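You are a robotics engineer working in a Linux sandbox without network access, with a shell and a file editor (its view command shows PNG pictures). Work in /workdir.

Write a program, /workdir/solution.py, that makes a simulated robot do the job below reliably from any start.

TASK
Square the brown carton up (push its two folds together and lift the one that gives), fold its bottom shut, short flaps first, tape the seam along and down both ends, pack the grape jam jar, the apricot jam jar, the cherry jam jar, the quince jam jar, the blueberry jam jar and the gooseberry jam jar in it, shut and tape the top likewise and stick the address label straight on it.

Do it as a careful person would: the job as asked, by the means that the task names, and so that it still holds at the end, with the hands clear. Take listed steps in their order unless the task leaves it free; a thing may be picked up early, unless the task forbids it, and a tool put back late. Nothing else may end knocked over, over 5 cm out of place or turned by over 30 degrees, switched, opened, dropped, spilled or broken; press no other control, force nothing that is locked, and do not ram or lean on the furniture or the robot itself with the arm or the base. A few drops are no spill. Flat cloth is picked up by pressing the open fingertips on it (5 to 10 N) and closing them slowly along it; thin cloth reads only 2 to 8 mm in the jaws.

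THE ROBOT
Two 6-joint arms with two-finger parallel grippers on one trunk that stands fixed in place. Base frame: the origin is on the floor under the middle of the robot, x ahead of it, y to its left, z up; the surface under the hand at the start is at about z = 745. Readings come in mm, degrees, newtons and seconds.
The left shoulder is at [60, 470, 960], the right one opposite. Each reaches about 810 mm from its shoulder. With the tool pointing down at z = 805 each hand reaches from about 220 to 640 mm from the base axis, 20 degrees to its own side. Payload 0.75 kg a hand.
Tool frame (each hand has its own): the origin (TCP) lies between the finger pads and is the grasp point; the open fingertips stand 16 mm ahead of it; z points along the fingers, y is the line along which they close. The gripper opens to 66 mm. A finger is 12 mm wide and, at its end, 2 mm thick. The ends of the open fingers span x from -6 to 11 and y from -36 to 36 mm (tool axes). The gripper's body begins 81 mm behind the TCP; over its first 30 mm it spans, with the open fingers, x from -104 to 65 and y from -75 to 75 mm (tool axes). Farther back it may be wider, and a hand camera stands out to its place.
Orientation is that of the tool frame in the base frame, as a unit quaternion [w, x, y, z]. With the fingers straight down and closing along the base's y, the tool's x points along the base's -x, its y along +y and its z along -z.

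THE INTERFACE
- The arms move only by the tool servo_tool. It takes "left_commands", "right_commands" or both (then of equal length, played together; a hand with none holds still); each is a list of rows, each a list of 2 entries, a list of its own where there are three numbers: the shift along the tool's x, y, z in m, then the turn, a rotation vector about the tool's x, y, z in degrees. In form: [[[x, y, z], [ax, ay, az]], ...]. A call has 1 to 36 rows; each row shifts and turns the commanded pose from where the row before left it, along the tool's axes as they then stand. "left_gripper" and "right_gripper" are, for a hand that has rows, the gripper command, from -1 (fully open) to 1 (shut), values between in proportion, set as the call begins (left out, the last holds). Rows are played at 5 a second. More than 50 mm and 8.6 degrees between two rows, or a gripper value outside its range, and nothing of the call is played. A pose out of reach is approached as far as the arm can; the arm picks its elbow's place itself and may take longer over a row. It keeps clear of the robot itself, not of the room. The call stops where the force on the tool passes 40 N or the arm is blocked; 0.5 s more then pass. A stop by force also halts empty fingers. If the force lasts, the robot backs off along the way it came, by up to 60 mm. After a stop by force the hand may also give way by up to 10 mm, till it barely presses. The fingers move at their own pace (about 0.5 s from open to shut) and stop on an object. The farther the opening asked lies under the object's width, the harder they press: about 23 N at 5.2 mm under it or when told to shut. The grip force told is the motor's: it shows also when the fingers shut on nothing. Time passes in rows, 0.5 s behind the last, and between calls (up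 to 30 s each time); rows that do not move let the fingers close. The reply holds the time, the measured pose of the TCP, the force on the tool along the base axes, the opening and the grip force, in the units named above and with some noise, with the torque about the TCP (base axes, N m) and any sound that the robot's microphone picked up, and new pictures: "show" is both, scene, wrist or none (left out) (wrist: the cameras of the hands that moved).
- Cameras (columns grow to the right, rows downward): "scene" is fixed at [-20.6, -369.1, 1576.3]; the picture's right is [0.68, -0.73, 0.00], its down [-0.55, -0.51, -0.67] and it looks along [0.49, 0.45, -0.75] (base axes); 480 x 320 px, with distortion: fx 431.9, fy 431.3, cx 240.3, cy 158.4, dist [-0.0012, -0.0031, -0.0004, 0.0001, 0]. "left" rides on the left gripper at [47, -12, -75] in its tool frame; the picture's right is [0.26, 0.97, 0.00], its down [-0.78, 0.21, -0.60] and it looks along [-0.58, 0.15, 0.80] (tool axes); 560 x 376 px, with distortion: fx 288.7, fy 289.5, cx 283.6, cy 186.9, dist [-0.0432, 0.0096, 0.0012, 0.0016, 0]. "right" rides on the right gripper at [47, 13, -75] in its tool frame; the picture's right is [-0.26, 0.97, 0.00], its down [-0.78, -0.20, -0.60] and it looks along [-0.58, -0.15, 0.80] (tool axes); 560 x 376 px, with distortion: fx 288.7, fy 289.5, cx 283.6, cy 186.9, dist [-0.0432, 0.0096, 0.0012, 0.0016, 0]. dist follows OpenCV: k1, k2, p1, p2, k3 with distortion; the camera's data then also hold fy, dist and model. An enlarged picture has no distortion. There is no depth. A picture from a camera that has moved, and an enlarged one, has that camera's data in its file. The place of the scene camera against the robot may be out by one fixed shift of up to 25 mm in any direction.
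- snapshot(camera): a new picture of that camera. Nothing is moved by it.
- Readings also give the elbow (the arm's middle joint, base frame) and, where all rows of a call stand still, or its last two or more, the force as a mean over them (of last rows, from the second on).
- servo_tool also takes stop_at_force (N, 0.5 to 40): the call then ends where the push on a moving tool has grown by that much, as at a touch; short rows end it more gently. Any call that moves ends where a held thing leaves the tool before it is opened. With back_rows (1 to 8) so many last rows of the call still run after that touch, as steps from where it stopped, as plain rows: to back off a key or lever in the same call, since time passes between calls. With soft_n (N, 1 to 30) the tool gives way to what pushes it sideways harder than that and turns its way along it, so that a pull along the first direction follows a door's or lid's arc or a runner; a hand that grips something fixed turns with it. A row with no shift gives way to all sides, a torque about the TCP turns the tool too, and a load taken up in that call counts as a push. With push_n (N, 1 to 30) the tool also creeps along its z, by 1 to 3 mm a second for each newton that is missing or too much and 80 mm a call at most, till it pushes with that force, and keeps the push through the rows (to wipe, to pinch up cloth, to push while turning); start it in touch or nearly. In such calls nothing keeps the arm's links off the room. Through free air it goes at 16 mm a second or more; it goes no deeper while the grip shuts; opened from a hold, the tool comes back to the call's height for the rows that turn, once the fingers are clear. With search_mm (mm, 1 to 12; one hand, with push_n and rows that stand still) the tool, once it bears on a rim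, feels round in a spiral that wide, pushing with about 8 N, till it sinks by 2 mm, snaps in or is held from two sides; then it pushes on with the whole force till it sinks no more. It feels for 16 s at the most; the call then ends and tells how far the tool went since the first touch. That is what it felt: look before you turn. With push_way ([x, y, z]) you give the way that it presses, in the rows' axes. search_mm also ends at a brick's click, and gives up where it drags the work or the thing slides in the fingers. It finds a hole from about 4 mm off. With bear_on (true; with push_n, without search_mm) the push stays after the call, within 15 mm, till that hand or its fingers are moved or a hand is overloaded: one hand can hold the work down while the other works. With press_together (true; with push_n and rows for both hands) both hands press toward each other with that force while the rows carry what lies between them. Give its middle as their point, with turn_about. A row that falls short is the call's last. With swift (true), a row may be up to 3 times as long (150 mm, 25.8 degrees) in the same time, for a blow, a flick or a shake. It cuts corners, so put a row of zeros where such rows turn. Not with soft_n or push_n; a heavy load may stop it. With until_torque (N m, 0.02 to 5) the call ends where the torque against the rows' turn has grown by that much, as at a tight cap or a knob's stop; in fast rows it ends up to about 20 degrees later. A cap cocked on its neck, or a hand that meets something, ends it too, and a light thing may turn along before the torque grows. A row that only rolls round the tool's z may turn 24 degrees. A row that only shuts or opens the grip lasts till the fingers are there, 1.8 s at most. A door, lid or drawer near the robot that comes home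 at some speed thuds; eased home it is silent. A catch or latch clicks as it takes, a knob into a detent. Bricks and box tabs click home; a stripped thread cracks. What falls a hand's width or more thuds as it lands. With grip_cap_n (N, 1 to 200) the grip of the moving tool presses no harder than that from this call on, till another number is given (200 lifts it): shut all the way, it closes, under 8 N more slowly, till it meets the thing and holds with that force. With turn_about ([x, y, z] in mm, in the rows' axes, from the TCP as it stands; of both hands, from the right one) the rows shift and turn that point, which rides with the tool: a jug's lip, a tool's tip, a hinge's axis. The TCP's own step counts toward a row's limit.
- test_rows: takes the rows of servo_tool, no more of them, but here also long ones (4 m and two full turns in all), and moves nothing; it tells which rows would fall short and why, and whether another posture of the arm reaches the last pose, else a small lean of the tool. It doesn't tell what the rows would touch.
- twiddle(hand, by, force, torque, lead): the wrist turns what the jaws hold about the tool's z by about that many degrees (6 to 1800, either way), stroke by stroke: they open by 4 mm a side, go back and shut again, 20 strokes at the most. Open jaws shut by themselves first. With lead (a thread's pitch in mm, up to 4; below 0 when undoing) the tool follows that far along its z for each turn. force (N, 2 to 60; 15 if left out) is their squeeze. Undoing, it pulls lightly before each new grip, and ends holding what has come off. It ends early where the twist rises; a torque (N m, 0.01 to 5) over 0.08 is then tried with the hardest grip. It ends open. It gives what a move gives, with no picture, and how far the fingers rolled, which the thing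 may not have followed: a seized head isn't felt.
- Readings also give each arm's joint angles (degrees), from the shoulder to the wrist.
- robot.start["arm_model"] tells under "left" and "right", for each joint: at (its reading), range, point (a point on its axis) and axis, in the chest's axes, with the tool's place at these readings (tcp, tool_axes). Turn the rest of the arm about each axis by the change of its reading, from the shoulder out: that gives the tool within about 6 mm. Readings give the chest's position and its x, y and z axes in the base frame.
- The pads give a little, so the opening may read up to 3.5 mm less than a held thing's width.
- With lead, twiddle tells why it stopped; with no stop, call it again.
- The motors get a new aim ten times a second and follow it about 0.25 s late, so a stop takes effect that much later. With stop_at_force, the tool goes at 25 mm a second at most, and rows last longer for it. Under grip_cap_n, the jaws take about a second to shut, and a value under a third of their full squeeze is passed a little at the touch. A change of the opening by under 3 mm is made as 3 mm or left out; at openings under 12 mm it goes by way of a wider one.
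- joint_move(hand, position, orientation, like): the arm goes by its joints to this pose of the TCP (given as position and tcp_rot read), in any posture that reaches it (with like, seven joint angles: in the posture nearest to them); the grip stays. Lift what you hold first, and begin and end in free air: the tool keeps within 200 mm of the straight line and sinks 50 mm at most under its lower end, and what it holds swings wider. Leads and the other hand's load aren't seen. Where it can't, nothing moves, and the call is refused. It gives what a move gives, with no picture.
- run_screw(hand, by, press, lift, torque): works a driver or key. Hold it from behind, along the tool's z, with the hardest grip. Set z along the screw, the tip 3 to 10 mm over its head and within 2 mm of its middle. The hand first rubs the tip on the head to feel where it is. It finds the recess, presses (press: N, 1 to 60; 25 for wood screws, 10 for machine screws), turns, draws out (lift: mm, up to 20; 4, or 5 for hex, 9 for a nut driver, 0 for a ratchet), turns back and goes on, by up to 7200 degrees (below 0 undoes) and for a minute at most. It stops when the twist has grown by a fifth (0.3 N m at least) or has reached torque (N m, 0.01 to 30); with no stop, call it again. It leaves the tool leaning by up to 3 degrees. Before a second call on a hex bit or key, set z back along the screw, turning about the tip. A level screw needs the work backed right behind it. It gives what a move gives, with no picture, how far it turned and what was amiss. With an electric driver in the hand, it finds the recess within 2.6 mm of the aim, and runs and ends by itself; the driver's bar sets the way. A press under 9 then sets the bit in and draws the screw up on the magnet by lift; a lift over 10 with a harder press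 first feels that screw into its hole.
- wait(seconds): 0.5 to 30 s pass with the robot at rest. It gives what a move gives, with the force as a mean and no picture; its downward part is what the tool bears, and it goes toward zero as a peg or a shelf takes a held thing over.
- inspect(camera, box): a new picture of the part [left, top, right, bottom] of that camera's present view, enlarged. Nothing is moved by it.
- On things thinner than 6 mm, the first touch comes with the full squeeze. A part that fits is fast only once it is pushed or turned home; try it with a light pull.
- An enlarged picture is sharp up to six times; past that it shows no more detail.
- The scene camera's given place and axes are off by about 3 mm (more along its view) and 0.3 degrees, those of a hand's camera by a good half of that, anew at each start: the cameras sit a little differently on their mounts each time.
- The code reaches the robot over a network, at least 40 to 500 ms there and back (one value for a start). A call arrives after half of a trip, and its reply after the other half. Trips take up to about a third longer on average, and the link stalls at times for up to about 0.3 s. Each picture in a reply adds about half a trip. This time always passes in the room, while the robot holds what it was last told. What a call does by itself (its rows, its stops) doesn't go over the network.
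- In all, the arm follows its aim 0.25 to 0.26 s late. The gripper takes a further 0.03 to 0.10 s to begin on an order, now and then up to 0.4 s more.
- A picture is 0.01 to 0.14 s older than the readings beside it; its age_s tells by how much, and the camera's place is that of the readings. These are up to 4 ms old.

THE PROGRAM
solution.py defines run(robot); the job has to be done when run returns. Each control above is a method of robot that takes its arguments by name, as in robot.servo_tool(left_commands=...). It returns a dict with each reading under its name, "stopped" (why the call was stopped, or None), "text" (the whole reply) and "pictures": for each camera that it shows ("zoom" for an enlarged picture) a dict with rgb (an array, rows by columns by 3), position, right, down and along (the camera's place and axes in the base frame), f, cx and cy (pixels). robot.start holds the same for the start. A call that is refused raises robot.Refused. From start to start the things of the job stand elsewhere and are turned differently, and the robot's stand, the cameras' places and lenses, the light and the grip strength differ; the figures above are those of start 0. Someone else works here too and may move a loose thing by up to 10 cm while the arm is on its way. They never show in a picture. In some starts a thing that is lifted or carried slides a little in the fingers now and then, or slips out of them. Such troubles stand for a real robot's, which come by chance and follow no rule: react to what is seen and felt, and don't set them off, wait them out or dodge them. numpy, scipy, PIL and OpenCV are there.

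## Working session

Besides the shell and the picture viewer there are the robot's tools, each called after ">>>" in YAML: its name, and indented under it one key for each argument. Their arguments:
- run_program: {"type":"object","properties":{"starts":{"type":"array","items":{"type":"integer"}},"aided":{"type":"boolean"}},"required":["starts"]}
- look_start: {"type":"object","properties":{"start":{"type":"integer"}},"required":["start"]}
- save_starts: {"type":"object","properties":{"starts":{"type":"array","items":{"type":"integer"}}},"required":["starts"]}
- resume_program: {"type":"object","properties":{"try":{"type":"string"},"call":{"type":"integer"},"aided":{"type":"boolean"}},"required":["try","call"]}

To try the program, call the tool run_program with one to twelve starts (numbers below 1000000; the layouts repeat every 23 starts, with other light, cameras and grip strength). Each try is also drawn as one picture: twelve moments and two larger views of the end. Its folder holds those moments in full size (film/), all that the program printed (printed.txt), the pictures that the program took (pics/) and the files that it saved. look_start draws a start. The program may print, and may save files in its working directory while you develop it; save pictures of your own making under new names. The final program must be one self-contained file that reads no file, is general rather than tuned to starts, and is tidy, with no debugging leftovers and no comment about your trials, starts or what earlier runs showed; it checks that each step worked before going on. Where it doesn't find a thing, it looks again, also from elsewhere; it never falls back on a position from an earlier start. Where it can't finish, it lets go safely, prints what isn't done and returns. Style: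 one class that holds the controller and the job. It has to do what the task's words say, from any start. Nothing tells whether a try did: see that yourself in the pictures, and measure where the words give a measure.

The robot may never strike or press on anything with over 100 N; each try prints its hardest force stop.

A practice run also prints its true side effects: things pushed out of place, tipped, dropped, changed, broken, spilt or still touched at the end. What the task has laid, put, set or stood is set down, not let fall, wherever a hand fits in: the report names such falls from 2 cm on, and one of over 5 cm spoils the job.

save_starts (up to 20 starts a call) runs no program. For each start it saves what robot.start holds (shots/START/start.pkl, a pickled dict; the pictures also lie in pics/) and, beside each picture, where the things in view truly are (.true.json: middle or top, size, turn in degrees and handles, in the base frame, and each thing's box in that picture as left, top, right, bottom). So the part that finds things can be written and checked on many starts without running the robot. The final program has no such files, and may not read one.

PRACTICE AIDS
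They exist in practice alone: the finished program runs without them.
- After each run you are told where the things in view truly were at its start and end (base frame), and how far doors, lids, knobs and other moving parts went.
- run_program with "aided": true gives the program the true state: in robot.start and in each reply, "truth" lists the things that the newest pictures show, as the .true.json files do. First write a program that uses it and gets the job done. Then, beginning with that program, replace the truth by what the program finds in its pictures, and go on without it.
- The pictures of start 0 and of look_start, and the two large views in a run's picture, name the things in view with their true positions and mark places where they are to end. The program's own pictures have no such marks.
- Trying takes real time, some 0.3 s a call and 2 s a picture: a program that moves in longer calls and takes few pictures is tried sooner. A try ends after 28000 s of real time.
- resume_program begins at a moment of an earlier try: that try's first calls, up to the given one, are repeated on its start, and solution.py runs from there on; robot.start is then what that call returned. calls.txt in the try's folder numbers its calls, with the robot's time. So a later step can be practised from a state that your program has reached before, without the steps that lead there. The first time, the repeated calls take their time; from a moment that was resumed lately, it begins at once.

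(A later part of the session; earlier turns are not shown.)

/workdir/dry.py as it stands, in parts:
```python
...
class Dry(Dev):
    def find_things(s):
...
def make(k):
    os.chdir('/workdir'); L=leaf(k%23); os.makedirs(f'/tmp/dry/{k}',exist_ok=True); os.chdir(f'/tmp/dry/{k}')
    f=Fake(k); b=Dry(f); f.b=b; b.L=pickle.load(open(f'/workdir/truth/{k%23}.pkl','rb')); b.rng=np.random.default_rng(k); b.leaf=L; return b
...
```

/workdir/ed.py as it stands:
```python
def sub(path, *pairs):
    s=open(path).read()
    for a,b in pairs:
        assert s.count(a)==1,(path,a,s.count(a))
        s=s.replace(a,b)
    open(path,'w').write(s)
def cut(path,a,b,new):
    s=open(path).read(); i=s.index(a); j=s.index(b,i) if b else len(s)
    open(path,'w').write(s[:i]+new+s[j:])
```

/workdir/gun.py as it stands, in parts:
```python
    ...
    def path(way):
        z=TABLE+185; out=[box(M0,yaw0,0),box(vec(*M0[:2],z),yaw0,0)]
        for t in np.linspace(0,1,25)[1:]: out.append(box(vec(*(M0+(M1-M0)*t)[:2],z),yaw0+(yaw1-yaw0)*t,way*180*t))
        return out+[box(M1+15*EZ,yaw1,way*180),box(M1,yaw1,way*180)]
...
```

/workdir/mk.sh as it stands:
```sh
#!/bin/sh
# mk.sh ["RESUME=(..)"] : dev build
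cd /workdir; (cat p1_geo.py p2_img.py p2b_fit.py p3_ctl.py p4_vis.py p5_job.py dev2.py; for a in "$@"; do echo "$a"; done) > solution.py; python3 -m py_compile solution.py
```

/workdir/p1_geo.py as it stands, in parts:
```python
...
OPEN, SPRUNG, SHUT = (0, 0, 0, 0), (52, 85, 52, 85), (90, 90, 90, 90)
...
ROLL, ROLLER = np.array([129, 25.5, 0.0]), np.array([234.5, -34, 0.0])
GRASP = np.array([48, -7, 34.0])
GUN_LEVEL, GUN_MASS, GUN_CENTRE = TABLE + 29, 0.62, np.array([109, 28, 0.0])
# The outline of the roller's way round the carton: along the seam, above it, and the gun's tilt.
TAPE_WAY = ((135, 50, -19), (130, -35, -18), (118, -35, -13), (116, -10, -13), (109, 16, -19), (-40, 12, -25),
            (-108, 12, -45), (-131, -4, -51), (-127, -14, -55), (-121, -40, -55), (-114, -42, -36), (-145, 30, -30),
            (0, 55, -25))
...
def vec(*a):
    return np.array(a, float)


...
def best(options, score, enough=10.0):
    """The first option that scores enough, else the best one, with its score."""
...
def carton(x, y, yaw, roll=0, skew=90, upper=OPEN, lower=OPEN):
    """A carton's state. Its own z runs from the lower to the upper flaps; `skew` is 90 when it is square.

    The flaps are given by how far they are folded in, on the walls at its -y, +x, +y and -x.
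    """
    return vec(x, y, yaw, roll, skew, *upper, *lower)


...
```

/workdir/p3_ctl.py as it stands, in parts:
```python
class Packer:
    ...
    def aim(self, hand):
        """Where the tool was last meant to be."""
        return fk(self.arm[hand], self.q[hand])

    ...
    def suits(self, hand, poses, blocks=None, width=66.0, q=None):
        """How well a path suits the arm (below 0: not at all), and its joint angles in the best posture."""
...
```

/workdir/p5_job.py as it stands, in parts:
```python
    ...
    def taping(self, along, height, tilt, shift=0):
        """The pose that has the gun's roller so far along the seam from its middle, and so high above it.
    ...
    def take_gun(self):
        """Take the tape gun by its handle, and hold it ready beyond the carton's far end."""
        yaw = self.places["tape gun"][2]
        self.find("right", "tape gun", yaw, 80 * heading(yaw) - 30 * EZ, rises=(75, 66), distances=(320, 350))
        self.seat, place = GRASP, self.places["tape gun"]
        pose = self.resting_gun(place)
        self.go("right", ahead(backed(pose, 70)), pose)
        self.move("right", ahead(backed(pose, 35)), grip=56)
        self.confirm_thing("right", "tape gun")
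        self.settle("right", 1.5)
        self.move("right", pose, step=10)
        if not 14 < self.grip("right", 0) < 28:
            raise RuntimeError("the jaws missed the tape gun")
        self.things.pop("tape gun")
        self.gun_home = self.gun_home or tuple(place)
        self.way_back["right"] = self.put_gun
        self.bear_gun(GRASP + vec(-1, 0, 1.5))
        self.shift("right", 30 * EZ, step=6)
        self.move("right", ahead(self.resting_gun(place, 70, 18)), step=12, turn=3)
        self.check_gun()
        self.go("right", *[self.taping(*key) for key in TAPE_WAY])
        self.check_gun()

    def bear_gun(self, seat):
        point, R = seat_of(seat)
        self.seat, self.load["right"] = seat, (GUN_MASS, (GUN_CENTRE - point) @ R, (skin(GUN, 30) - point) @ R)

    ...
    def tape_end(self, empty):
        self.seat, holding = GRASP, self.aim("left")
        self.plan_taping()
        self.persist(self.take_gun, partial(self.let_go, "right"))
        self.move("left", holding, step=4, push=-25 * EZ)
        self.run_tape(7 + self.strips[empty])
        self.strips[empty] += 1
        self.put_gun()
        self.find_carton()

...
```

```bash
cd /workdir && ./mk.sh MAXTROUBLE=14 && mkdir -p bak/139 && cp p*.py dev2.py bak/139/ && time python3 dry.py
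```

```text
0 GO ST TU RO1 RO1    ri TI ri       RO1 RO1    LA3 end 15s
1 GO W GO ST TU RO1 RO1 SW0 SW0 SW0 ri TI ri TU       RO5 RO1    LA2 end 15s
2 GO W GO ST TU TU RO1 RO1    ri TI ri  SH3      RO1 RO1 SW1 SW1 SW1 LA1 end 31s
3 GO ST TU RO1 RO1 SW1 SW1 SW1 ri TI ri  SH-1      RO1 RO1  SW0 SW0 LA3 end 16s
4 GO W GO ST TU TU RO1 RO1    ri TI ri       RO5 RO1    LA1 end 15s
5 GO2 W GO2 W GO2 ST TU RO1 RO1    ri TI ri       RO5 RO1 SW1   LA3 end 54s
6 GO W GO ST TU TU RO1 RO1 SW0 SW0 SW0 ri TI ri       RO1 RO1    LA5 end 15s
7 GO W GO ST TU TU TU RO1 RO1 SW1 SW1 SW1 ri TI ri  SH3      RO1 RO1 SW1 SW1 SW1 LA1 end 16s
8 GO W GO ST TU RO1 RO1  SW1 SW1 SH4 ri TI ri TU       RO1 RO1    LA1 end 19s
9 GO W GO W GO ST TU TU TU RO1 RO1    ri TI ri  SH3      RO1 RO1    LA3 end 27s
10 GO W GO ST TU TU TU TU TU RO1 RO1 SW0 SW0 SW0 ri TI ri       RO5 RO1    LA4 end 17s
11 GO ST TU TU TU RO1 RO1    ri TI ri TU TU       RO1 RO1 SW0   LA3 end 15s
12 GO W GO W GO ST TU RO1 RO1    ri TI ri       RO1 RO2  SW0 SW0 LA3 end 15s
13 GO W GO ST TU TU TU RO1 RO1    ri TI ri       RO1 RO2 SW1 SW1 SW1 LA3 end 15s
14 GO W GO ST TU TU RO1 RO1  SW1 SW1 ri ri TI ri       RO1 RO1    LA2 end 16s
15 GO W GO ST TU RO1 RO1 SW1   ri ri TI ri TU       RO1 RO1    LA2 end 28s
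16 GO W GO ST TU TU RO1 RO1    ri TI ri       RO1 RO1    LA3 end 15s
17 GO W GO ST TU RO1 RO1 SW0   ri TI ri       RO5 RO1    LA2 end 14s
18 GO ST-2 TU TU RO1 RO1    ri TI ri       RO5 RO1    LA3 end 14s
19 GO W GO W GO ST TU RO1 RO1  SW0 SW0 SH4 ri TI ri       RO1 RO1    LA3 end 18s
20 GO W GO ST TU RO1 RO1    SH4 ri TI ri TU       RO5 RO1  SW1 SW1 LA4 end 15s
21 GO W GO W GO ST TU TU TU RO1 RO1 SW1   ri ri ri ri TI ri       RO5 RO1    LA3 end 19s
22 GO W GO ST TU TU TU RO1 RO1  SW-12 !check_gun/plan_taping SW-12 !check_gun/plan_taping SW-12 !check_gun/plan_taping SW-12 !check_gun/plan_taping SW-12 !check_gun/plan_taping SW-12 !check_gun/plan_taping SW-12 !check_gun/plan_taping !tape_end/persist SH4  SW1 SW1 ri TI ri       SH3 RO1 RO1 SW1 SW1 SW1 LA3 end 25s
real	3m48.270s
user	7m25.448s
sys	0m0.426s
```

```bash
cd /workdir && grep -B8 -A3 -m1 "TROUBLE" /tmp/dry/22/log.txt | cut -c1-150; cat > /tmp/a.py <<'E'
import sys; sys.path.insert(0,'/workdir')
from dry import *
b=make(22); b.find_things()
def val(x,y,yaw,seat,lower):
    b.box=carton(x,y,yaw,0,92,upper=SHUT,lower=lower); b.seat=vec(*seat)
    def score(option):
        b.steepest, b.swerve = option
        return b.suits("right", [b.taping(*key) for key in TAPE_WAY], [])[0]
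    return best(product((-13, -15, -17, -19), sorted(range(-6, 7), key=abs)), score, 0)
for y in (-30,10):
  for x in (305,320,335,350,365):
    print(y,x,' '.join('%3.0f/%3.0f'%(val(x,y,-36.5+y/10+d,GRASP,OPEN)[1],val(x,y,-36.5+y/10+d,(47,-7,37),OPEN)[1]) for d in (-9,-6,-3,0,3,6,9)))
E
python3 /tmp/a.py
```

```text
  BOX 337 10 y-39.3 r0 k90.0 [0 24 0 0|0 0 0 0]
ROLL ('right', 0, 10, -1) 1
  BOX 339 13 y-41.6 r0 k90.0 [0 24 0 24|0 0 0 0]
  BOX 342 13 y-42.7 r0 k90.0 [0 55 0 55|0 0 0 0]
LONG [-0. -0.  0.] 3
  BOX 341 14 y-42.3 r0 k90.0 [90 90 90 90|0 0 0 0]
SWERVE (-15, 6) 5
SWERVE (-13, 6) -12
TROUBLE take_gun:2027/check_gun:2046/plan_taping:2005 the carton stands out of the tape gun's reach call 179
SWERVE (-13, 6) -12
TROUBLE take_gun:2027/check_gun:2046/plan_taping:2005 the carton stands out of the tape gun's reach call 195
SWERVE (-13, 6) -12
-30 305   5/-999   3/  8  19/  7  12/ 10   4/  4   0/  1   2/  2
-30 320   1/-999   9/  5  19/  3   6/  6   3/  3   4/  3   1/  2
-30 335   6/-12   5/  7  13/  9   0/  1   1/  2   3/  2   3/  1
-30 350   0/ -5   9/  5   8/  7   4/  4   0/  1   3/  3  -2/  0
-30 365   4/ -1   2/  1   2/  2   3/  3   4/  0   2/  2  -7/ -4
10 305 -999/-999   4/-999   8/  0   5/  3   2/  2   3/  2   0/  1
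10 320 -999/-999   3/-13   4/  0   4/ 10   0/  1   1/  1   2/  0
10 335 -999/-999   1/ -4   2/  4   3/  5   4/  3   1/  2  -3/ -1
10 350 -999/-999   6/  2   1/  1   2/  4   3/  2   0/  1  -8/ -5
10 365 -15/-999   2/  1   6/  4   1/  3   3/  3  -1/  1 -13/ -9
```

```bash
cd /workdir && python3 - <<'E'
from ed import *
sub('p1_geo.py',("GRASP = np.array([48, -7, 34.0])\n","GRASP, SETTLED = np.array([48, -7, 34.0]), np.array([47, -7, 36.0])\n"))
sub('p5_job.py',("self.bear_gun(GRASP + vec(-1, 0, 1.5))","self.bear_gun(SETTLED)"),("self.seat, holding = GRASP, self.aim(\"left\")","self.seat, holding = SETTLED, self.aim(\"left\")"))
E
./mk.sh MAXTROUBLE=14; grep -n "def seat_of" -A8 p2b_fit.py p2_img.py p1_geo.py
```

```text
p2b_fit.py:278:def seat_of(x):
p2b_fit.py-279-    """The point of the gun at the TCP and the tool's axes, in the gun's frame, from that point's x and z and the pitch."""
p2b_fit.py-280-    return vec(x[0], 0, x[1]), down(0, -x[2])
p2b_fit.py-281-
p2b_fit.py-282-
p2b_fit.py-283-def fit_seat(view):
p2b_fit.py-284-    """How the gun sits in the jaws: roughly by the red patch that its handle makes, then by the handle's edges.
p2b_fit.py-285-
p2b_fit.py-286-    The handle is so near the camera that it is fitted at five times its size.
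```

>>> run_program:
  starts: [281,291,292,287,294,282,278,284,280,285,297,279]

```text
start 281: the program ran to its end; ended at 1601 s after 751 calls; force stops 0; side effects: none; picture: runs/140_start281/film.png
truly, at the start (base frame, mm): grape jam jar middle [246.0, 241.0, 783.0], turned -63.0 degrees; brown carton inside top [295.0, -126.0, 818.0], turned -3.0 degrees; apricot jam jar middle [274.0, 156.0, 783.0], turned -85.0 degrees; cherry jam jar middle [329.0, 269.0, 783.0], turned -51.0 degrees; quince jam jar middle [358.0, 184.0, 783.0], turned -76.0 degrees; blueberry jam jar middle [412.0, 297.0, 783.0], turned -71.0 degrees; gooseberry jam jar middle [441.0, 212.0, 783.0], turned -59.0 degrees; address label middle [411.0, -288.0, 820.0], turned -122.0 degrees; jam jar board middle [343.0, 227.0, 750.0], turned -71.0 degrees; brown carton left top flap middle [272.0, -2.0, 753.0], turned to 0.0 degrees (shut 90.0, open 0.0); brown carton left wall middle [268.0, -82.0, 753.0], turned to 2.0 degrees (shut 90.0, open 0.0); brown carton front top flap middle [303.0, 0.0, 747.0], turned to 0.0 degrees (shut 90.0, open 0.0); brown carton left bottom flap middle [263.0, -162.0, 753.0], turned to 0.0 degrees (shut 90.0, open 0.0); brown carton back top flap middle [442.0, -8.0, 756.0], turned to 0.0 degrees (shut 90.0, open 0.0); brown carton front bottom flap middle [293.0, -167.0, 747.0], turned to 0.0 degrees (shut 90.0, open 0.0); brown carton back wall middle [437.0, -92.0, 756.0], turned to 178.0 degrees (shut 90.0, open 0.0)
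truly, at the end (base frame, mm): brown carton middle [395.0, 49.0, 795.0], turned -36.0 degrees; address label middle [330.0, -23.0, 846.0], turned -126.0 degrees; label feeder middle [433.0, -301.0, 782.0], turned -122.0 degrees; brown carton back top flap middle [329.0, -37.0, 843.0], turned to 90.2 degrees (shut 90.0, open 0.0); jam jar board middle [343.0, 228.0, 750.0], turned -72.0 degrees; brown carton left top flap middle [298.0, 29.0, 839.0], turned to 89.9 degrees (shut 90.0, open 0.0); brown carton right top flap middle [406.0, -46.0, 839.0], turned to 89.9 degrees (shut 90.0, open 0.0); brown carton back wall middle [308.0, -66.0, 795.0], turned to 88.5 degrees (shut 90.0, open 0.0); brown carton front top flap middle [375.0, 20.0, 843.0], turned to 90.2 degrees (shut 90.0, open 0.0); red tape gun middle [348.0, -488.0, 774.0], turned 1.0 degrees; brown carton left wall middle [269.0, 51.0, 795.0], turned to 91.5 degrees (shut 90.0, open 0.0); brown carton right wall middle [435.0, -68.0, 795.0], turned to 91.5 degrees (shut 90.0, open 0.0)
truly, parts that move: brown carton left top flap turns from 90 (shut) to 0 (open) degrees: 0 at the start, -43.5 to 90 on the way, 89.9 at the end; brown carton left wall turns from 90 (shut) to 0 (open) degrees: 2 at the start, 2 to 135 on the way, 91.5 at the end; brown carton front top flap turns from 90 (shut) to 0 (open) degrees: 0 at the start, -23.1 to 90.3 on the way, 90.2 at the end; brown carton left bottom flap turns from 90 (shut) to 0 (open) degrees: 0 at the start, -0.2 to 100.1 on the way, 89.7 at the end; brown carton back top flap turns from 90 (shut) to 0 (open) degrees: 0 at the start, -0.2 to 90.3 on the way, 90.2 at the end; brown carton front bottom flap turns from 90 (shut) to 0 (open) degrees: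 0 at the start, 0 to 90.3 on the way, 90 at the end; brown carton back wall turns from 90 (shut) to 0 (open) degrees: 178 at the start, 45 to 178 on the way, 88.5 at the end; brown carton right top flap turns from 90 (shut) to 0 (open) degrees: -0 at the start, -52.9 to 92.5 on the way, 89.9 at the end
Trouble: the carton isn't where it was
Trouble: stopped in row 6 (left hand): the held thing left the tool; the commanded pose is now the measured one
The parcel is done.

start 291: the program ran to its end; ended at 1674 s after 818 calls; force stops 0; side effects: none; picture: runs/140_start291/film.png
truly, at the start (base frame, mm): brown carton middle [349.0, -92.0, 747.0], turned -6.0 degrees; grape jam jar middle [326.0, 199.0, 783.0], turned -19.0 degrees; brown carton inside top [345.0, -134.0, 818.0], turned -6.0 degrees; apricot jam jar middle [406.0, 158.0, 783.0], turned -41.0 degrees; cherry jam jar middle [366.0, 277.0, 783.0], turned -7.0 degrees; quince jam jar middle [446.0, 236.0, 783.0], turned -32.0 degrees; blueberry jam jar middle [406.0, 355.0, 783.0], turned -27.0 degrees; gooseberry jam jar middle [486.0, 314.0, 783.0], turned -15.0 degrees; address label middle [426.0, -372.0, 820.0], turned -74.0 degrees; brown carton left top flap middle [327.0, -9.0, 753.0], turned to 0.0 degrees (shut 90.0, open 0.0); brown carton front top flap middle [357.0, -8.0, 747.0], turned to 0.0 degrees (shut 90.0, open 0.0); brown carton left wall middle [319.0, -89.0, 753.0], turned to 2.0 degrees (shut 90.0, open 0.0); brown carton left bottom flap middle [311.0, -169.0, 753.0], turned to 0.0 degrees (shut 90.0, open 0.0); brown carton back top flap middle [496.0, -22.0, 756.0], turned to 0.0 degrees (shut 90.0, open 0.0); brown carton front bottom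 flap middle [341.0, -175.0, 747.0], turned to 0.0 degrees (shut 90.0, open 0.0); brown carton back wall middle [488.0, -105.0, 756.0], turned to 178.0 degrees (shut 90.0, open 0.0)
truly, at the end (base frame, mm): brown carton middle [382.0, 68.0, 795.0], turned -35.0 degrees; address label middle [323.0, 2.0, 845.0], turned -125.0 degrees; brown carton left top flap middle [285.0, 48.0, 839.0], turned to 89.9 degrees (shut 90.0, open 0.0); brown carton front top flap middle [362.0, 39.0, 843.0], turned to 90.2 degrees (shut 90.0, open 0.0); label feeder middle [451.0, -365.0, 782.0], turned -74.0 degrees; brown carton back top flap middle [317.0, -18.0, 843.0], turned to 90.2 degrees (shut 90.0, open 0.0); jam jar board middle [406.0, 256.0, 750.0], turned -27.0 degrees; brown carton left wall middle [256.0, 69.0, 795.0], turned to 91.5 degrees (shut 90.0, open 0.0); brown carton right top flap middle [394.0, -27.0, 839.0], turned to 89.9 degrees (shut 90.0, open 0.0); brown carton back wall middle [296.0, -47.0, 795.0], turned to 88.5 degrees (shut 90.0, open 0.0); brown carton right wall middle [423.0, -48.0, 795.0], turned to 91.5 degrees (shut 90.0, open 0.0); red tape gun middle [375.0, -532.0, 774.0], turned 3.0 degrees
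truly, parts that move: brown carton left top flap turns from 90 (shut) to 0 (open) degrees: 0 at the start, -43.5 to 90 on the way, 89.9 at the end; brown carton front top flap turns from 90 (shut) to 0 (open) degrees: 0 at the start, -22.9 to 90.3 on the way, 90.2 at the end; brown carton left wall turns from 90 (shut) to 0 (open) degrees: 2 at the start, 2 to 135 on the way, 91.5 at the end; brown carton left bottom flap turns from 90 (shut) to 0 (open) degrees: 0 at the start, 0 to 99.8 on the way, 89.7 at the end; brown carton back top flap turns from 90 (shut) to 0 (open) degrees: 0 at the start, -0.7 to 90.3 on the way, 90.2 at the end; brown carton front bottom flap turns from 90 (shut) to 0 (open) degrees: 0 at the start, -2.2 to 90.3 on the way, 90 at the end; brown carton back wall turns from 90 (shut) to 0 (open) degrees: 178 at the start, 45 to 178 on the way, 88.5 at the end; brown carton back bottom flap turns from 90 (shut) to 0 (open) degrees: 0 at the start, -11.3 to 90.3 on the way, 90 at the end
Trouble: the tape doesn't stick to the carton
Trouble: the gooseberry isn't where it was
The parcel is done.

start 292: the program ran to its end; ended at 1640 s after 731 calls; force stops 0; side effects: none; picture: runs/140_start292/film.png
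truly, at the start (base frame, mm): brown carton middle [371.0, -28.0, 747.0], turned 1.0 degrees; grape jam jar middle [471.0, 362.0, 783.0], turned 116.0 degrees; brown carton inside top [371.0, -70.0, 818.0], turned 1.0 degrees; apricot jam jar middle [443.0, 448.0, 783.0], turned 94.0 degrees; cherry jam jar middle [387.0, 335.0, 783.0], turned 128.0 degrees; quince jam jar middle [359.0, 421.0, 783.0], turned 103.0 degrees; blueberry jam jar middle [303.0, 308.0, 783.0], turned 108.0 degrees; gooseberry jam jar middle [275.0, 393.0, 783.0], turned 120.0 degrees; address label middle [451.0, -249.0, 820.0], turned -68.0 degrees; brown carton left top flap middle [339.0, 52.0, 753.0], turned to 0.0 degrees (shut 90.0, open 0.0); brown carton left wall middle [340.0, -28.0, 753.0], turned to 2.0 degrees (shut 90.0, open 0.0); brown carton front top flap middle [370.0, 56.0, 747.0], turned to 0.0 degrees (shut 90.0, open 0.0); jam jar board middle [373.0, 378.0, 750.0], turned 108.0 degrees; brown carton left bottom flap middle [341.0, -108.0, 753.0], turned to 0.0 degrees (shut 90.0, open 0.0); brown carton front bottom flap middle [372.0, -112.0, 747.0], turned to 0.0 degrees (shut 90.0, open 0.0); brown carton back top flap middle [509.0, 58.0, 756.0], turned to 0.0 degrees (shut 90.0, open 0.0)
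truly, at the end (base frame, mm): brown carton middle [375.0, 73.0, 795.0], turned -35.0 degrees; address label middle [307.0, 0.0, 845.0], turned -127.0 degrees; brown carton left top flap middle [278.0, 53.0, 839.0], turned to 89.7 degrees (shut 90.0, open 0.0); brown carton front top flap middle [355.0, 44.0, 843.0], turned to 90.0 degrees (shut 90.0, open 0.0); label feeder middle [475.0, -240.0, 782.0], turned -68.0 degrees; brown carton back top flap middle [310.0, -12.0, 843.0], turned to 90.0 degrees (shut 90.0, open 0.0); jam jar board middle [373.0, 378.0, 750.0], turned 108.0 degrees; brown carton left wall middle [249.0, 75.0, 795.0], turned to 91.6 degrees (shut 90.0, open 0.0); red tape gun middle [405.0, -426.0, 774.0], turned -8.0 degrees; brown carton right top flap middle [387.0, -21.0, 839.0], turned to 89.7 degrees (shut 90.0, open 0.0); brown carton back wall middle [289.0, -42.0, 795.0], turned to 88.4 degrees (shut 90.0, open 0.0); brown carton right wall middle [415.0, -43.0, 795.0], turned to 91.6 degrees (shut 90.0, open 0.0)
truly, parts that move: brown carton left top flap turns from 90 (shut) to 0 (open) degrees: 0 at the start, -43.6 to 90 on the way, 89.7 at the end; brown carton left wall turns from 90 (shut) to 0 (open) degrees: 2 at the start, 2 to 135 on the way, 91.6 at the end; brown carton front top flap turns from 90 (shut) to 0 (open) degrees: 0 at the start, -23.2 to 90.3 on the way, 90 at the end; brown carton left bottom flap turns from 90 (shut) to 0 (open) degrees: 0 at the start, -0.1 to 98.4 on the way, 89.7 at the end; brown carton front bottom flap turns from 90 (shut) to 0 (open) degrees: 0 at the start, -4.7 to 90.3 on the way, 90 at the end; brown carton back top flap turns from 90 (shut) to 0 (open) degrees: 0 at the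 start, -0.2 to 90.3 on the way, 90 at the end; brown carton back wall turns from 90 (shut) to 0 (open) degrees: 178 at the start, 45 to 178 on the way, 88.4 at the end; brown carton right top flap turns from 90 (shut) to 0 (open) degrees: -0 at the start, -52.9 to 93.3 on the way, 89.7 at the end
Trouble: a fold hasn't gone between the fingers
Trouble: stopped in row 6 (right hand): the held thing left the tool; the commanded pose is now the measured one
The parcel is done.

start 287: the program ran to its end; ended at 1431 s after 739 calls; force stops 0; side effects: none; picture: runs/140_start287/film.png
truly, at the start (base frame, mm): grape jam jar middle [426.0, 258.0, 783.0], turned 36.0 degrees; brown carton inside top [318.0, 4.0, 818.0], turned 13.0 degrees; apricot jam jar middle [506.0, 300.0, 783.0], turned 14.0 degrees; cherry jam jar middle [385.0, 336.0, 783.0], turned 48.0 degrees; quince jam jar middle [465.0, 378.0, 783.0], turned 23.0 degrees; blueberry jam jar middle [345.0, 414.0, 783.0], turned 28.0 degrees; gooseberry jam jar middle [424.0, 456.0, 783.0], turned 40.0 degrees; address label middle [474.0, -202.0, 820.0], turned -107.0 degrees; brown carton left bottom flap middle [297.0, -39.0, 753.0], turned to 0.0 degrees (shut 90.0, open 0.0); brown carton front bottom flap middle [327.0, -36.0, 747.0], turned to 0.0 degrees (shut 90.0, open 0.0); brown carton left wall middle [279.0, 39.0, 753.0], turned to 2.0 degrees (shut 90.0, open 0.0); brown carton back bottom flap middle [463.0, -4.0, 756.0], turned to 0.0 degrees (shut 90.0, open 0.0); brown carton back wall middle [444.0, 77.0, 756.0], turned to 178.0 degrees (shut 90.0, open 0.0); brown carton left top flap middle [260.0, 116.0, 753.0], turned to 0.0 degrees (shut 90.0,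 open 0.0); brown carton front top flap middle [289.0, 127.0, 747.0], turned to 0.0 degrees (shut 90.0, open 0.0); brown carton back top flap middle [425.0, 159.0, 756.0], turned to 0.0 degrees (shut 90.0, open 0.0)
truly, at the end (base frame, mm): brown carton middle [372.0, 78.0, 795.0], turned -35.0 degrees; address label middle [304.0, 2.0, 845.0], turned -126.0 degrees; brown carton left top flap middle [275.0, 58.0, 839.0], turned to 89.9 degrees (shut 90.0, open 0.0); brown carton front top flap middle [352.0, 49.0, 843.0], turned to 90.2 degrees (shut 90.0, open 0.0); brown carton left wall middle [246.0, 80.0, 795.0], turned to 91.5 degrees (shut 90.0, open 0.0); red tape gun middle [396.0, -429.0, 774.0], turned 12.0 degrees; brown carton back top flap middle [307.0, -8.0, 843.0], turned to 90.2 degrees (shut 90.0, open 0.0); jam jar board middle [425.0, 357.0, 750.0], turned 28.0 degrees; brown carton right top flap middle [384.0, -17.0, 839.0], turned to 89.9 degrees (shut 90.0, open 0.0); label feeder middle [499.0, -209.0, 782.0], turned -107.0 degrees; brown carton back wall middle [286.0, -37.0, 795.0], turned to 88.5 degrees (shut 90.0, open 0.0); brown carton right wall middle [412.0, -38.0, 795.0], turned to 91.5 degrees (shut 90.0, open 0.0)
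truly, parts that move: brown carton left bottom flap turns from 90 (shut) to 0 (open) degrees: 0 at the start, -0.8 to 99.6 on the way, 89.7 at the end; brown carton front bottom flap turns from 90 (shut) to 0 (open) degrees: 0 at the start, -5.9 to 90.3 on the way, 90 at the end; brown carton left wall turns from 90 (shut) to 0 (open) degrees: 2 at the start, 2 to 135 on the way, 91.5 at the end; brown carton back bottom flap turns from 90 (shut) to 0 (open) degrees: 0 at the start, -10.8 to 90.3 on the way, 90 at the end; brown carton back wall turns from 90 (shut) to 0 (open) degrees: 178 at the start, 45 to 178 on the way, 88.5 at the end; brown carton left top flap turns from 90 (shut) to 0 (open) degrees: 0 at the start, -43.6 to 90 on the way, 89.9 at the end; brown carton front top flap turns from 90 (shut) to 0 (open) degrees: 0 at the start, -23.4 to 90.3 on the way, 90.2 at the end; brown carton back top flap turns from 90 (shut) to 0 (open) degrees: 0 at the start, 0 to 90.3 on the way, 90.2 at the end
Trouble: stopped in row 6 (left hand): the held thing left the tool; the commanded pose is now the measured one
Trouble: stopped in row 6 (left hand): the held thing left the tool; the commanded pose is now the measured one
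The parcel is done.

start 294: the program ran to its end; ended at 1552 s after 687 calls; force stops 0; side effects: none; picture: runs/140_start294/film.png
truly, at the start (base frame, mm): grape jam jar middle [479.0, 419.0, 783.0], turned 130.0 degrees; brown carton inside top [313.0, -35.0, 818.0], turned 10.0 degrees; apricot jam jar middle [432.0, 495.0, 783.0], turned 108.0 degrees; cherry jam jar middle [404.0, 372.0, 783.0], turned 142.0 degrees; quince jam jar middle [357.0, 449.0, 783.0], turned 117.0 degrees; blueberry jam jar middle [330.0, 326.0, 783.0], turned 122.0 degrees; gooseberry jam jar middle [282.0, 402.0, 783.0], turned 134.0 degrees; address label middle [442.0, -208.0, 820.0], turned -106.0 degrees; brown carton left top flap middle [262.0, 80.0, 753.0], turned to 0.0 degrees (shut 90.0, open 0.0); brown carton front top flap middle [291.0, 89.0, 747.0], turned to 0.0 degrees (shut 90.0, open 0.0); brown carton left wall middle [276.0, 1.0, 753.0], turned to 2.0 degrees (shut 90.0, open 0.0); brown carton left bottom flap middle [290.0, -78.0, 753.0], turned to 0.0 degrees (shut 90.0, open 0.0); brown carton front bottom flap middle [320.0, -76.0, 747.0], turned to 0.0 degrees (shut 90.0, open 0.0); brown carton back top flap middle [429.0, 113.0, 756.0], turned to 0.0 degrees (shut 90.0, open 0.0); brown carton back wall middle [443.0, 30.0, 756.0], turned to 178.0 degrees (shut 90.0, open 0.0); jam jar board middle [381.0, 411.0, 750.0], turned 122.0 degrees
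truly, at the end (base frame, mm): brown carton middle [377.0, 71.0, 795.0], turned -37.0 degrees; address label middle [309.0, 0.0, 845.0], turned -127.0 degrees; brown carton left top flap middle [279.0, 54.0, 839.0], turned to 89.9 degrees (shut 90.0, open 0.0); red tape gun middle [346.0, -420.0, 774.0], turned 11.0 degrees; brown carton front top flap middle [356.0, 42.0, 843.0], turned to 90.2 degrees (shut 90.0, open 0.0); brown carton left wall middle [251.0, 76.0, 795.0], turned to 91.6 degrees (shut 90.0, open 0.0); label feeder middle [467.0, -216.0, 782.0], turned -106.0 degrees; brown carton back top flap middle [309.0, -13.0, 843.0], turned to 90.2 degrees (shut 90.0, open 0.0); jam jar board middle [381.0, 411.0, 750.0], turned 122.0 degrees; brown carton right top flap middle [386.0, -25.0, 839.0], turned to 89.9 degrees (shut 90.0, open 0.0); brown carton back wall middle [287.0, -41.0, 795.0], turned to 88.4 degrees (shut 90.0, open 0.0); brown carton right wall middle [413.0, -47.0, 795.0], turned to 91.6 degrees (shut 90.0, open 0.0)
truly, parts that move: brown carton left top flap turns from 90 (shut) to 0 (open) degrees: 0 at the start, -43.6 to 91.1 on the way, 89.9 at the end; brown carton front top flap turns from 90 (shut) to 0 (open) degrees: 0 at the start, -23.1 to 90.3 on the way, 90.2 at the end; brown carton left wall turns from 90 (shut) to 0 (open) degrees: 2 at the start, 2 to 135 on the way, 91.6 at the end; brown carton left bottom flap turns from 90 (shut) to 0 (open) degrees: 0 at the start, -4.2 to 94.4 on the way, 89.7 at the end; brown carton front bottom flap turns from 90 (shut) to 0 (open) degrees: 0 at the start, -4.6 to 90.4 on the way, 90 at the end; brown carton back top flap turns from 90 (shut) to 0 (open) degrees: 0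 at the start, -0.6 to 90.3 on the way, 90.2 at the end; brown carton back wall turns from 90 (shut) to 0 (open) degrees: 178 at the start, 45 to 178 on the way, 88.4 at the end; brown carton right top flap turns from 90 (shut) to 0 (open) degrees: -0 at the start, -53.4 to 94.3 on the way, 89.9 at the end
The parcel is done.

start 282: the program ran to its end; ended at 1421 s after 700 calls; force stops 0; side effects: none; picture: runs/140_start282/film.png
truly, at the start (base frame, mm): brown carton middle [362.0, 123.0, 747.0], turned -70.0 degrees; grape jam jar middle [487.0, 352.0, 783.0], turned 67.0 degrees; brown carton inside top [323.0, 109.0, 818.0], turned -70.0 degrees; apricot jam jar middle [533.0, 429.0, 783.0], turned 45.0 degrees; cherry jam jar middle [411.0, 397.0, 783.0], turned 79.0 degrees; quince jam jar middle [457.0, 474.0, 783.0], turned 54.0 degrees; blueberry jam jar middle [336.0, 442.0, 783.0], turned 59.0 degrees; gooseberry jam jar middle [382.0, 519.0, 783.0], turned 71.0 degrees; address label middle [466.0, -175.0, 820.0], turned -91.0 degrees; brown carton front bottom flap middle [283.0, 95.0, 747.0], turned to 0.0 degrees (shut 90.0, open 0.0); brown carton left bottom flap middle [277.0, 125.0, 753.0], turned to 0.0 degrees (shut 90.0, open 0.0); brown carton back bottom flap middle [330.0, -37.0, 756.0], turned to 0.0 degrees (shut 90.0, open 0.0); brown carton left wall middle [352.0, 152.0, 753.0], turned to 2.0 degrees (shut 90.0, open 0.0); brown carton back wall middle [409.0, -9.0, 756.0], turned to 178.0 degrees (shut 90.0, open 0.0); brown carton left top flap middle [427.0, 178.0, 753.0], turned to 0.0 degrees (shut 90.0, open 0.0); brown carton front top flap middle [441.0, 151.0, 747.0], turned to 0.0 degrees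 (shut 90.0, open 0.0)
truly, at the end (base frame, mm): brown carton middle [377.0, 79.0, 795.0], turned -35.0 degrees; address label middle [311.0, 2.0, 845.0], turned -126.0 degrees; brown carton left top flap middle [279.0, 58.0, 839.0], turned to 89.9 degrees (shut 90.0, open 0.0); red tape gun middle [404.0, -321.0, 774.0], turned 6.0 degrees; brown carton front top flap middle [356.0, 50.0, 843.0], turned to 90.2 degrees (shut 90.0, open 0.0); brown carton left wall middle [251.0, 80.0, 795.0], turned to 91.3 degrees (shut 90.0, open 0.0); brown carton back top flap middle [312.0, -8.0, 843.0], turned to 90.2 degrees (shut 90.0, open 0.0); brown carton right top flap middle [389.0, -16.0, 839.0], turned to 89.9 degrees (shut 90.0, open 0.0); label feeder middle [492.0, -175.0, 782.0], turned -91.0 degrees; brown carton back wall middle [291.0, -37.0, 795.0], turned to 88.7 degrees (shut 90.0, open 0.0); jam jar board middle [434.0, 435.0, 750.0], turned 59.0 degrees; brown carton right wall middle [417.0, -38.0, 795.0], turned to 91.3 degrees (shut 90.0, open 0.0)
truly, parts that move: brown carton front bottom flap turns from 90 (shut) to 0 (open) degrees: 0 at the start, -5.8 to 90.3 on the way, 90 at the end; brown carton left bottom flap turns from 90 (shut) to 0 (open) degrees: 0 at the start, -0.3 to 90 on the way, 89.7 at the end; brown carton back bottom flap turns from 90 (shut) to 0 (open) degrees: 0 at the start, -11.4 to 90.3 on the way, 90 at the end; brown carton left wall turns from 90 (shut) to 0 (open) degrees: 2 at the start, 2 to 135 on the way, 91.3 at the end; brown carton back wall turns from 90 (shut) to 0 (open) degrees: 178 at the start, 45 to 178 on the way, 88.7 at the end; brown carton left top flap turns from 90 (shut) to 0 (open)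 degrees: 0 at the start, -43.8 to 90 on the way, 89.9 at the end; brown carton front top flap turns from 90 (shut) to 0 (open) degrees: 0 at the start, -22.7 to 90.3 on the way, 90.2 at the end; brown carton back top flap turns from 90 (shut) to 0 (open) degrees: 0 at the start, -7.3 to 90.3 on the way, 90.2 at the end
The parcel is done.

start 278: the program ran to its end; ended at 1630 s after 735 calls; force stops 0; side effects: none; picture: runs/140_start278/film.png
truly, at the start (base frame, mm): grape jam jar middle [389.0, 363.0, 783.0], turned -61.0 degrees; brown carton inside top [304.0, -100.0, 818.0], turned 1.0 degrees; apricot jam jar middle [422.0, 279.0, 783.0], turned -83.0 degrees; cherry jam jar middle [471.0, 395.0, 783.0], turned -49.0 degrees; quince jam jar middle [504.0, 311.0, 783.0], turned -74.0 degrees; blueberry jam jar middle [553.0, 427.0, 783.0], turned -69.0 degrees; gooseberry jam jar middle [586.0, 344.0, 783.0], turned -57.0 degrees; address label middle [406.0, -248.0, 820.0], turned -79.0 degrees; brown carton left wall middle [273.0, -58.0, 753.0], turned to 2.0 degrees (shut 90.0, open 0.0); brown carton back wall middle [443.0, -55.0, 756.0], turned to 178.0 degrees (shut 90.0, open 0.0); brown carton front top flap middle [301.0, 26.0, 747.0], turned to 0.0 degrees (shut 90.0, open 0.0); brown carton left top flap middle [271.0, 22.0, 753.0], turned to 0.0 degrees (shut 90.0, open 0.0); brown carton back top flap middle [441.0, 29.0, 756.0], turned to 0.0 degrees (shut 90.0, open 0.0); brown carton left bottom flap middle [275.0, -138.0, 753.0], turned to 0.0 degrees (shut 90.0, open 0.0); brown carton front bottom flap middle [305.0, -141.0, 747.0], turned to 0.0 degrees (shut 90.0, open 0.0); brown carton back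 bottom flap middle [445.0, -138.0, 756.0], turned to 0.0 degrees (shut 90.0, open 0.0)
truly, at the end (base frame, mm): brown carton middle [379.0, 71.0, 795.0], turned -36.0 degrees; address label middle [314.0, -3.0, 845.0], turned -128.0 degrees; brown carton left top flap middle [281.0, 52.0, 839.0], turned to 89.9 degrees (shut 90.0, open 0.0); label feeder middle [432.0, -243.0, 782.0], turned -79.0 degrees; brown carton front top flap middle [358.0, 42.0, 843.0], turned to 90.2 degrees (shut 90.0, open 0.0); brown carton back top flap middle [313.0, -14.0, 843.0], turned to 90.2 degrees (shut 90.0, open 0.0); brown carton left wall middle [253.0, 74.0, 795.0], turned to 91.4 degrees (shut 90.0, open 0.0); brown carton right top flap middle [389.0, -24.0, 839.0], turned to 89.9 degrees (shut 90.0, open 0.0); brown carton back wall middle [291.0, -43.0, 795.0], turned to 88.6 degrees (shut 90.0, open 0.0); red tape gun middle [403.0, -479.0, 774.0], turned -5.0 degrees; jam jar board middle [488.0, 353.0, 750.0], turned -69.0 degrees; brown carton right wall middle [417.0, -46.0, 795.0], turned to 91.4 degrees (shut 90.0, open 0.0)
truly, parts that move: brown carton left wall turns from 90 (shut) to 0 (open) degrees: 2 at the start, 2 to 135 on the way, 91.4 at the end; brown carton back wall turns from 90 (shut) to 0 (open) degrees: 178 at the start, 45 to 178 on the way, 88.6 at the end; brown carton front top flap turns from 90 (shut) to 0 (open) degrees: 0 at the start, -23.4 to 90.3 on the way, 90.2 at the end; brown carton left top flap turns from 90 (shut) to 0 (open) degrees: 0 at the start, -43.7 to 90 on the way, 89.9 at the end; brown carton back top flap turns from 90 (shut) to 0 (open) degrees: 0 at the start, -0.1 to 90.3 on the way, 90.2 at the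 end; brown carton left bottom flap turns from 90 (shut) to 0 (open) degrees: 0 at the start, -1 to 98.6 on the way, 89.7 at the end; brown carton front bottom flap turns from 90 (shut) to 0 (open) degrees: 0 at the start, -4.5 to 90.4 on the way, 90 at the end; brown carton back bottom flap turns from 90 (shut) to 0 (open) degrees: 0 at the start, -11.8 to 90.3 on the way, 90 at the end
The parcel is done.

start 284: the program ran to its end; ended at 1677 s after 818 calls; force stops 0; side effects: none; picture: runs/140_start284/film.png
truly, at the start (base frame, mm): grape jam jar middle [435.0, 336.0, 783.0], turned 14.0 degrees; brown carton inside top [320.0, 14.0, 818.0], turned -2.0 degrees; apricot jam jar middle [524.0, 345.0, 783.0], turned -8.0 degrees; cherry jam jar middle [425.0, 423.0, 783.0], turned 26.0 degrees; quince jam jar middle [515.0, 433.0, 783.0], turned 1.0 degrees; blueberry jam jar middle [416.0, 511.0, 783.0], turned 6.0 degrees; gooseberry jam jar middle [505.0, 520.0, 783.0], turned 18.0 degrees; address label middle [421.0, -208.0, 820.0], turned -81.0 degrees; brown carton left wall middle [291.0, 57.0, 753.0], turned to 2.0 degrees (shut 90.0, open 0.0); brown carton left bottom flap middle [289.0, -23.0, 753.0], turned to 0.0 degrees (shut 90.0, open 0.0); brown carton front bottom flap middle [319.0, -28.0, 747.0], turned to 0.0 degrees (shut 90.0, open 0.0); brown carton back wall middle [461.0, 52.0, 756.0], turned to 178.0 degrees (shut 90.0, open 0.0); brown carton back bottom flap middle [459.0, -32.0, 756.0], turned to 0.0 degrees (shut 90.0, open 0.0); brown carton left top flap middle [294.0, 137.0, 753.0], turned to 0.0 degrees (shut 90.0, open 0.0); brown carton front top flap middle [324.0, 140.0, 747.0], turned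 to 0.0 degrees (shut 90.0, open 0.0); brown carton back top flap middle [464.0, 136.0, 756.0], turned to 0.0 degrees (shut 90.0, open 0.0)
truly, at the end (base frame, mm): brown carton middle [381.0, 72.0, 795.0], turned -36.0 degrees; address label middle [314.0, -2.0, 845.0], turned -127.0 degrees; brown carton left top flap middle [283.0, 52.0, 839.0], turned to 89.9 degrees (shut 90.0, open 0.0); brown carton front top flap middle [360.0, 43.0, 843.0], turned to 90.2 degrees (shut 90.0, open 0.0); label feeder middle [447.0, -204.0, 782.0], turned -81.0 degrees; brown carton back top flap middle [314.0, -14.0, 843.0], turned to 90.2 degrees (shut 90.0, open 0.0); brown carton left wall middle [254.0, 74.0, 795.0], turned to 91.7 degrees (shut 90.0, open 0.0); red tape gun middle [389.0, -425.0, 774.0], turned -16.0 degrees; brown carton right top flap middle [392.0, -23.0, 839.0], turned to 89.9 degrees (shut 90.0, open 0.0); brown carton back wall middle [294.0, -43.0, 795.0], turned to 88.3 degrees (shut 90.0, open 0.0); brown carton right wall middle [420.0, -45.0, 795.0], turned to 91.7 degrees (shut 90.0, open 0.0); jam jar board middle [470.0, 428.0, 750.0], turned 6.0 degrees
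truly, parts that move: brown carton left wall turns from 90 (shut) to 0 (open) degrees: 2 at the start, 2 to 135 on the way, 91.7 at the end; brown carton left bottom flap turns from 90 (shut) to 0 (open) degrees: 0 at the start, -1.5 to 98.4 on the way, 89.7 at the end; brown carton front bottom flap turns from 90 (shut) to 0 (open) degrees: 0 at the start, -5.6 to 90.3 on the way, 90 at the end; brown carton back wall turns from 90 (shut) to 0 (open) degrees: 178 at the start, 45 to 178 on the way, 88.3 at the end; brown carton back bottom flap turns from 90 (shut) to 0 (open) degrees: 0 at the start, -11.3 to 90.3 on the way, 90 at the end; brown carton left top flap turns from 90 (shut) to 0 (open) degrees: 0 at the start, -43.6 to 92.6 on the way, 89.9 at the end; brown carton front top flap turns from 90 (shut) to 0 (open) degrees: 0 at the start, -23 to 90.3 on the way, 90.2 at the end; brown carton back top flap turns from 90 (shut) to 0 (open) degrees: 0 at the start, -0.3 to 90.3 on the way, 90.2 at the end
Trouble: a fold hasn't gone between the fingers
Trouble: stopped in row 9 (right hand): the held thing left the tool; the commanded pose is now the measured one
Trouble: a fold hasn't gone between the fingers
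Trouble: stopped in row 4 (left hand): the held thing left the tool; the commanded pose is now the measured one
The parcel is done.

start 280: the program ran to its end; ended at 1574 s after 791 calls; force stops 0; side effects: none; picture: runs/140_start280/film.png
truly, at the start (base frame, mm): brown carton middle [317.0, 37.0, 747.0], turned 0.0 degrees; grape jam jar middle [544.0, 383.0, 783.0], turned 126.0 degrees; brown carton inside top [317.0, -5.0, 818.0], turned 0.0 degrees; apricot jam jar middle [503.0, 463.0, 783.0], turned 104.0 degrees; cherry jam jar middle [467.0, 342.0, 783.0], turned 138.0 degrees; quince jam jar middle [425.0, 422.0, 783.0], turned 113.0 degrees; blueberry jam jar middle [389.0, 301.0, 783.0], turned 118.0 degrees; gooseberry jam jar middle [347.0, 381.0, 783.0], turned 130.0 degrees; address label middle [443.0, -176.0, 820.0], turned -87.0 degrees; brown carton left wall middle [286.0, 37.0, 753.0], turned to 2.0 degrees (shut 90.0, open 0.0); brown carton left bottom flap middle [287.0, -43.0, 753.0], turned to 0.0 degrees (shut 90.0, open 0.0); brown carton front bottom flap middle [317.0, -47.0, 747.0], turned to 0.0 degrees (shut 90.0, open 0.0); brown carton left top flap middle [286.0, 116.0, 753.0], turned to 0.0 degrees (shut 90.0, open 0.0); brown carton front top flap middle [316.0, 121.0, 747.0], turned to 0.0 degrees (shut 90.0, open 0.0); brown carton back wall middle [456.0, 38.0, 756.0], turned to 178.0 degrees (shut 90.0, open 0.0); brown carton back bottom flap middle [457.0, -46.0, 756.0], turned to 0.0 degrees (shut 90.0, open 0.0)
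truly, at the end (base frame, mm): brown carton middle [384.0, 77.0, 795.0], turned -36.0 degrees; address label middle [320.0, 5.0, 845.0], turned -125.0 degrees; brown carton left top flap middle [287.0, 58.0, 839.0], turned to 89.9 degrees (shut 90.0, open 0.0); brown carton front top flap middle [363.0, 48.0, 843.0], turned to 90.2 degrees (shut 90.0, open 0.0); red tape gun middle [366.0, -425.0, 774.0], turned 1.0 degrees; brown carton left wall middle [259.0, 79.0, 795.0], turned to 90.8 degrees (shut 90.0, open 0.0); brown carton back top flap middle [319.0, -9.0, 843.0], turned to 90.2 degrees (shut 90.0, open 0.0); label feeder middle [469.0, -175.0, 782.0], turned -87.0 degrees; brown carton right top flap middle [395.0, -19.0, 839.0], turned to 89.9 degrees (shut 90.0, open 0.0); brown carton back wall middle [298.0, -38.0, 795.0], turned to 89.2 degrees (shut 90.0, open 0.0); jam jar board middle [446.0, 382.0, 750.0], turned 118.0 degrees; brown carton right wall middle [424.0, -40.0, 795.0], turned to 90.8 degrees (shut 90.0, open 0.0)
truly, parts that move: brown carton left wall turns from 90 (shut) to 0 (open) degrees: 2 at the start, 2 to 135 on the way, 90.8 at the end; brown carton left bottom flap turns from 90 (shut) to 0 (open) degrees: 0 at the start, -1.4 to 97.8 on the way, 89.7 at the end; brown carton front bottom flap turns from 90 (shut) to 0 (open) degrees: 0 at the start, -5.4 to 90.3 on the way, 90 at the end; brown carton left top flap turns from 90 (shut) to 0 (open) degrees: 0 at the start, -43.6 to 90 on the way, 89.9 at the end; brown carton front top flap turns from 90 (shut) to 0 (open) degrees: 0 at the start, -23.3 to 90.3 on the way, 90.2 at the end; brown carton back wall turns from 90 (shut) to 0 (open) degrees: 178 at the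 start, 45 to 178 on the way, 89.2 at the end; brown carton back bottom flap turns from 90 (shut) to 0 (open) degrees: 0 at the start, -10.9 to 90.3 on the way, 90 at the end; brown carton back top flap turns from 90 (shut) to 0 (open) degrees: 0 at the start, -8.2 to 90.3 on the way, 90.2 at the end
Trouble: the right hand fell short
The parcel is done.

start 285: the program ran to its end; ended at 1631 s after 815 calls; force stops 0; side effects: none; picture: runs/140_start285/film.png
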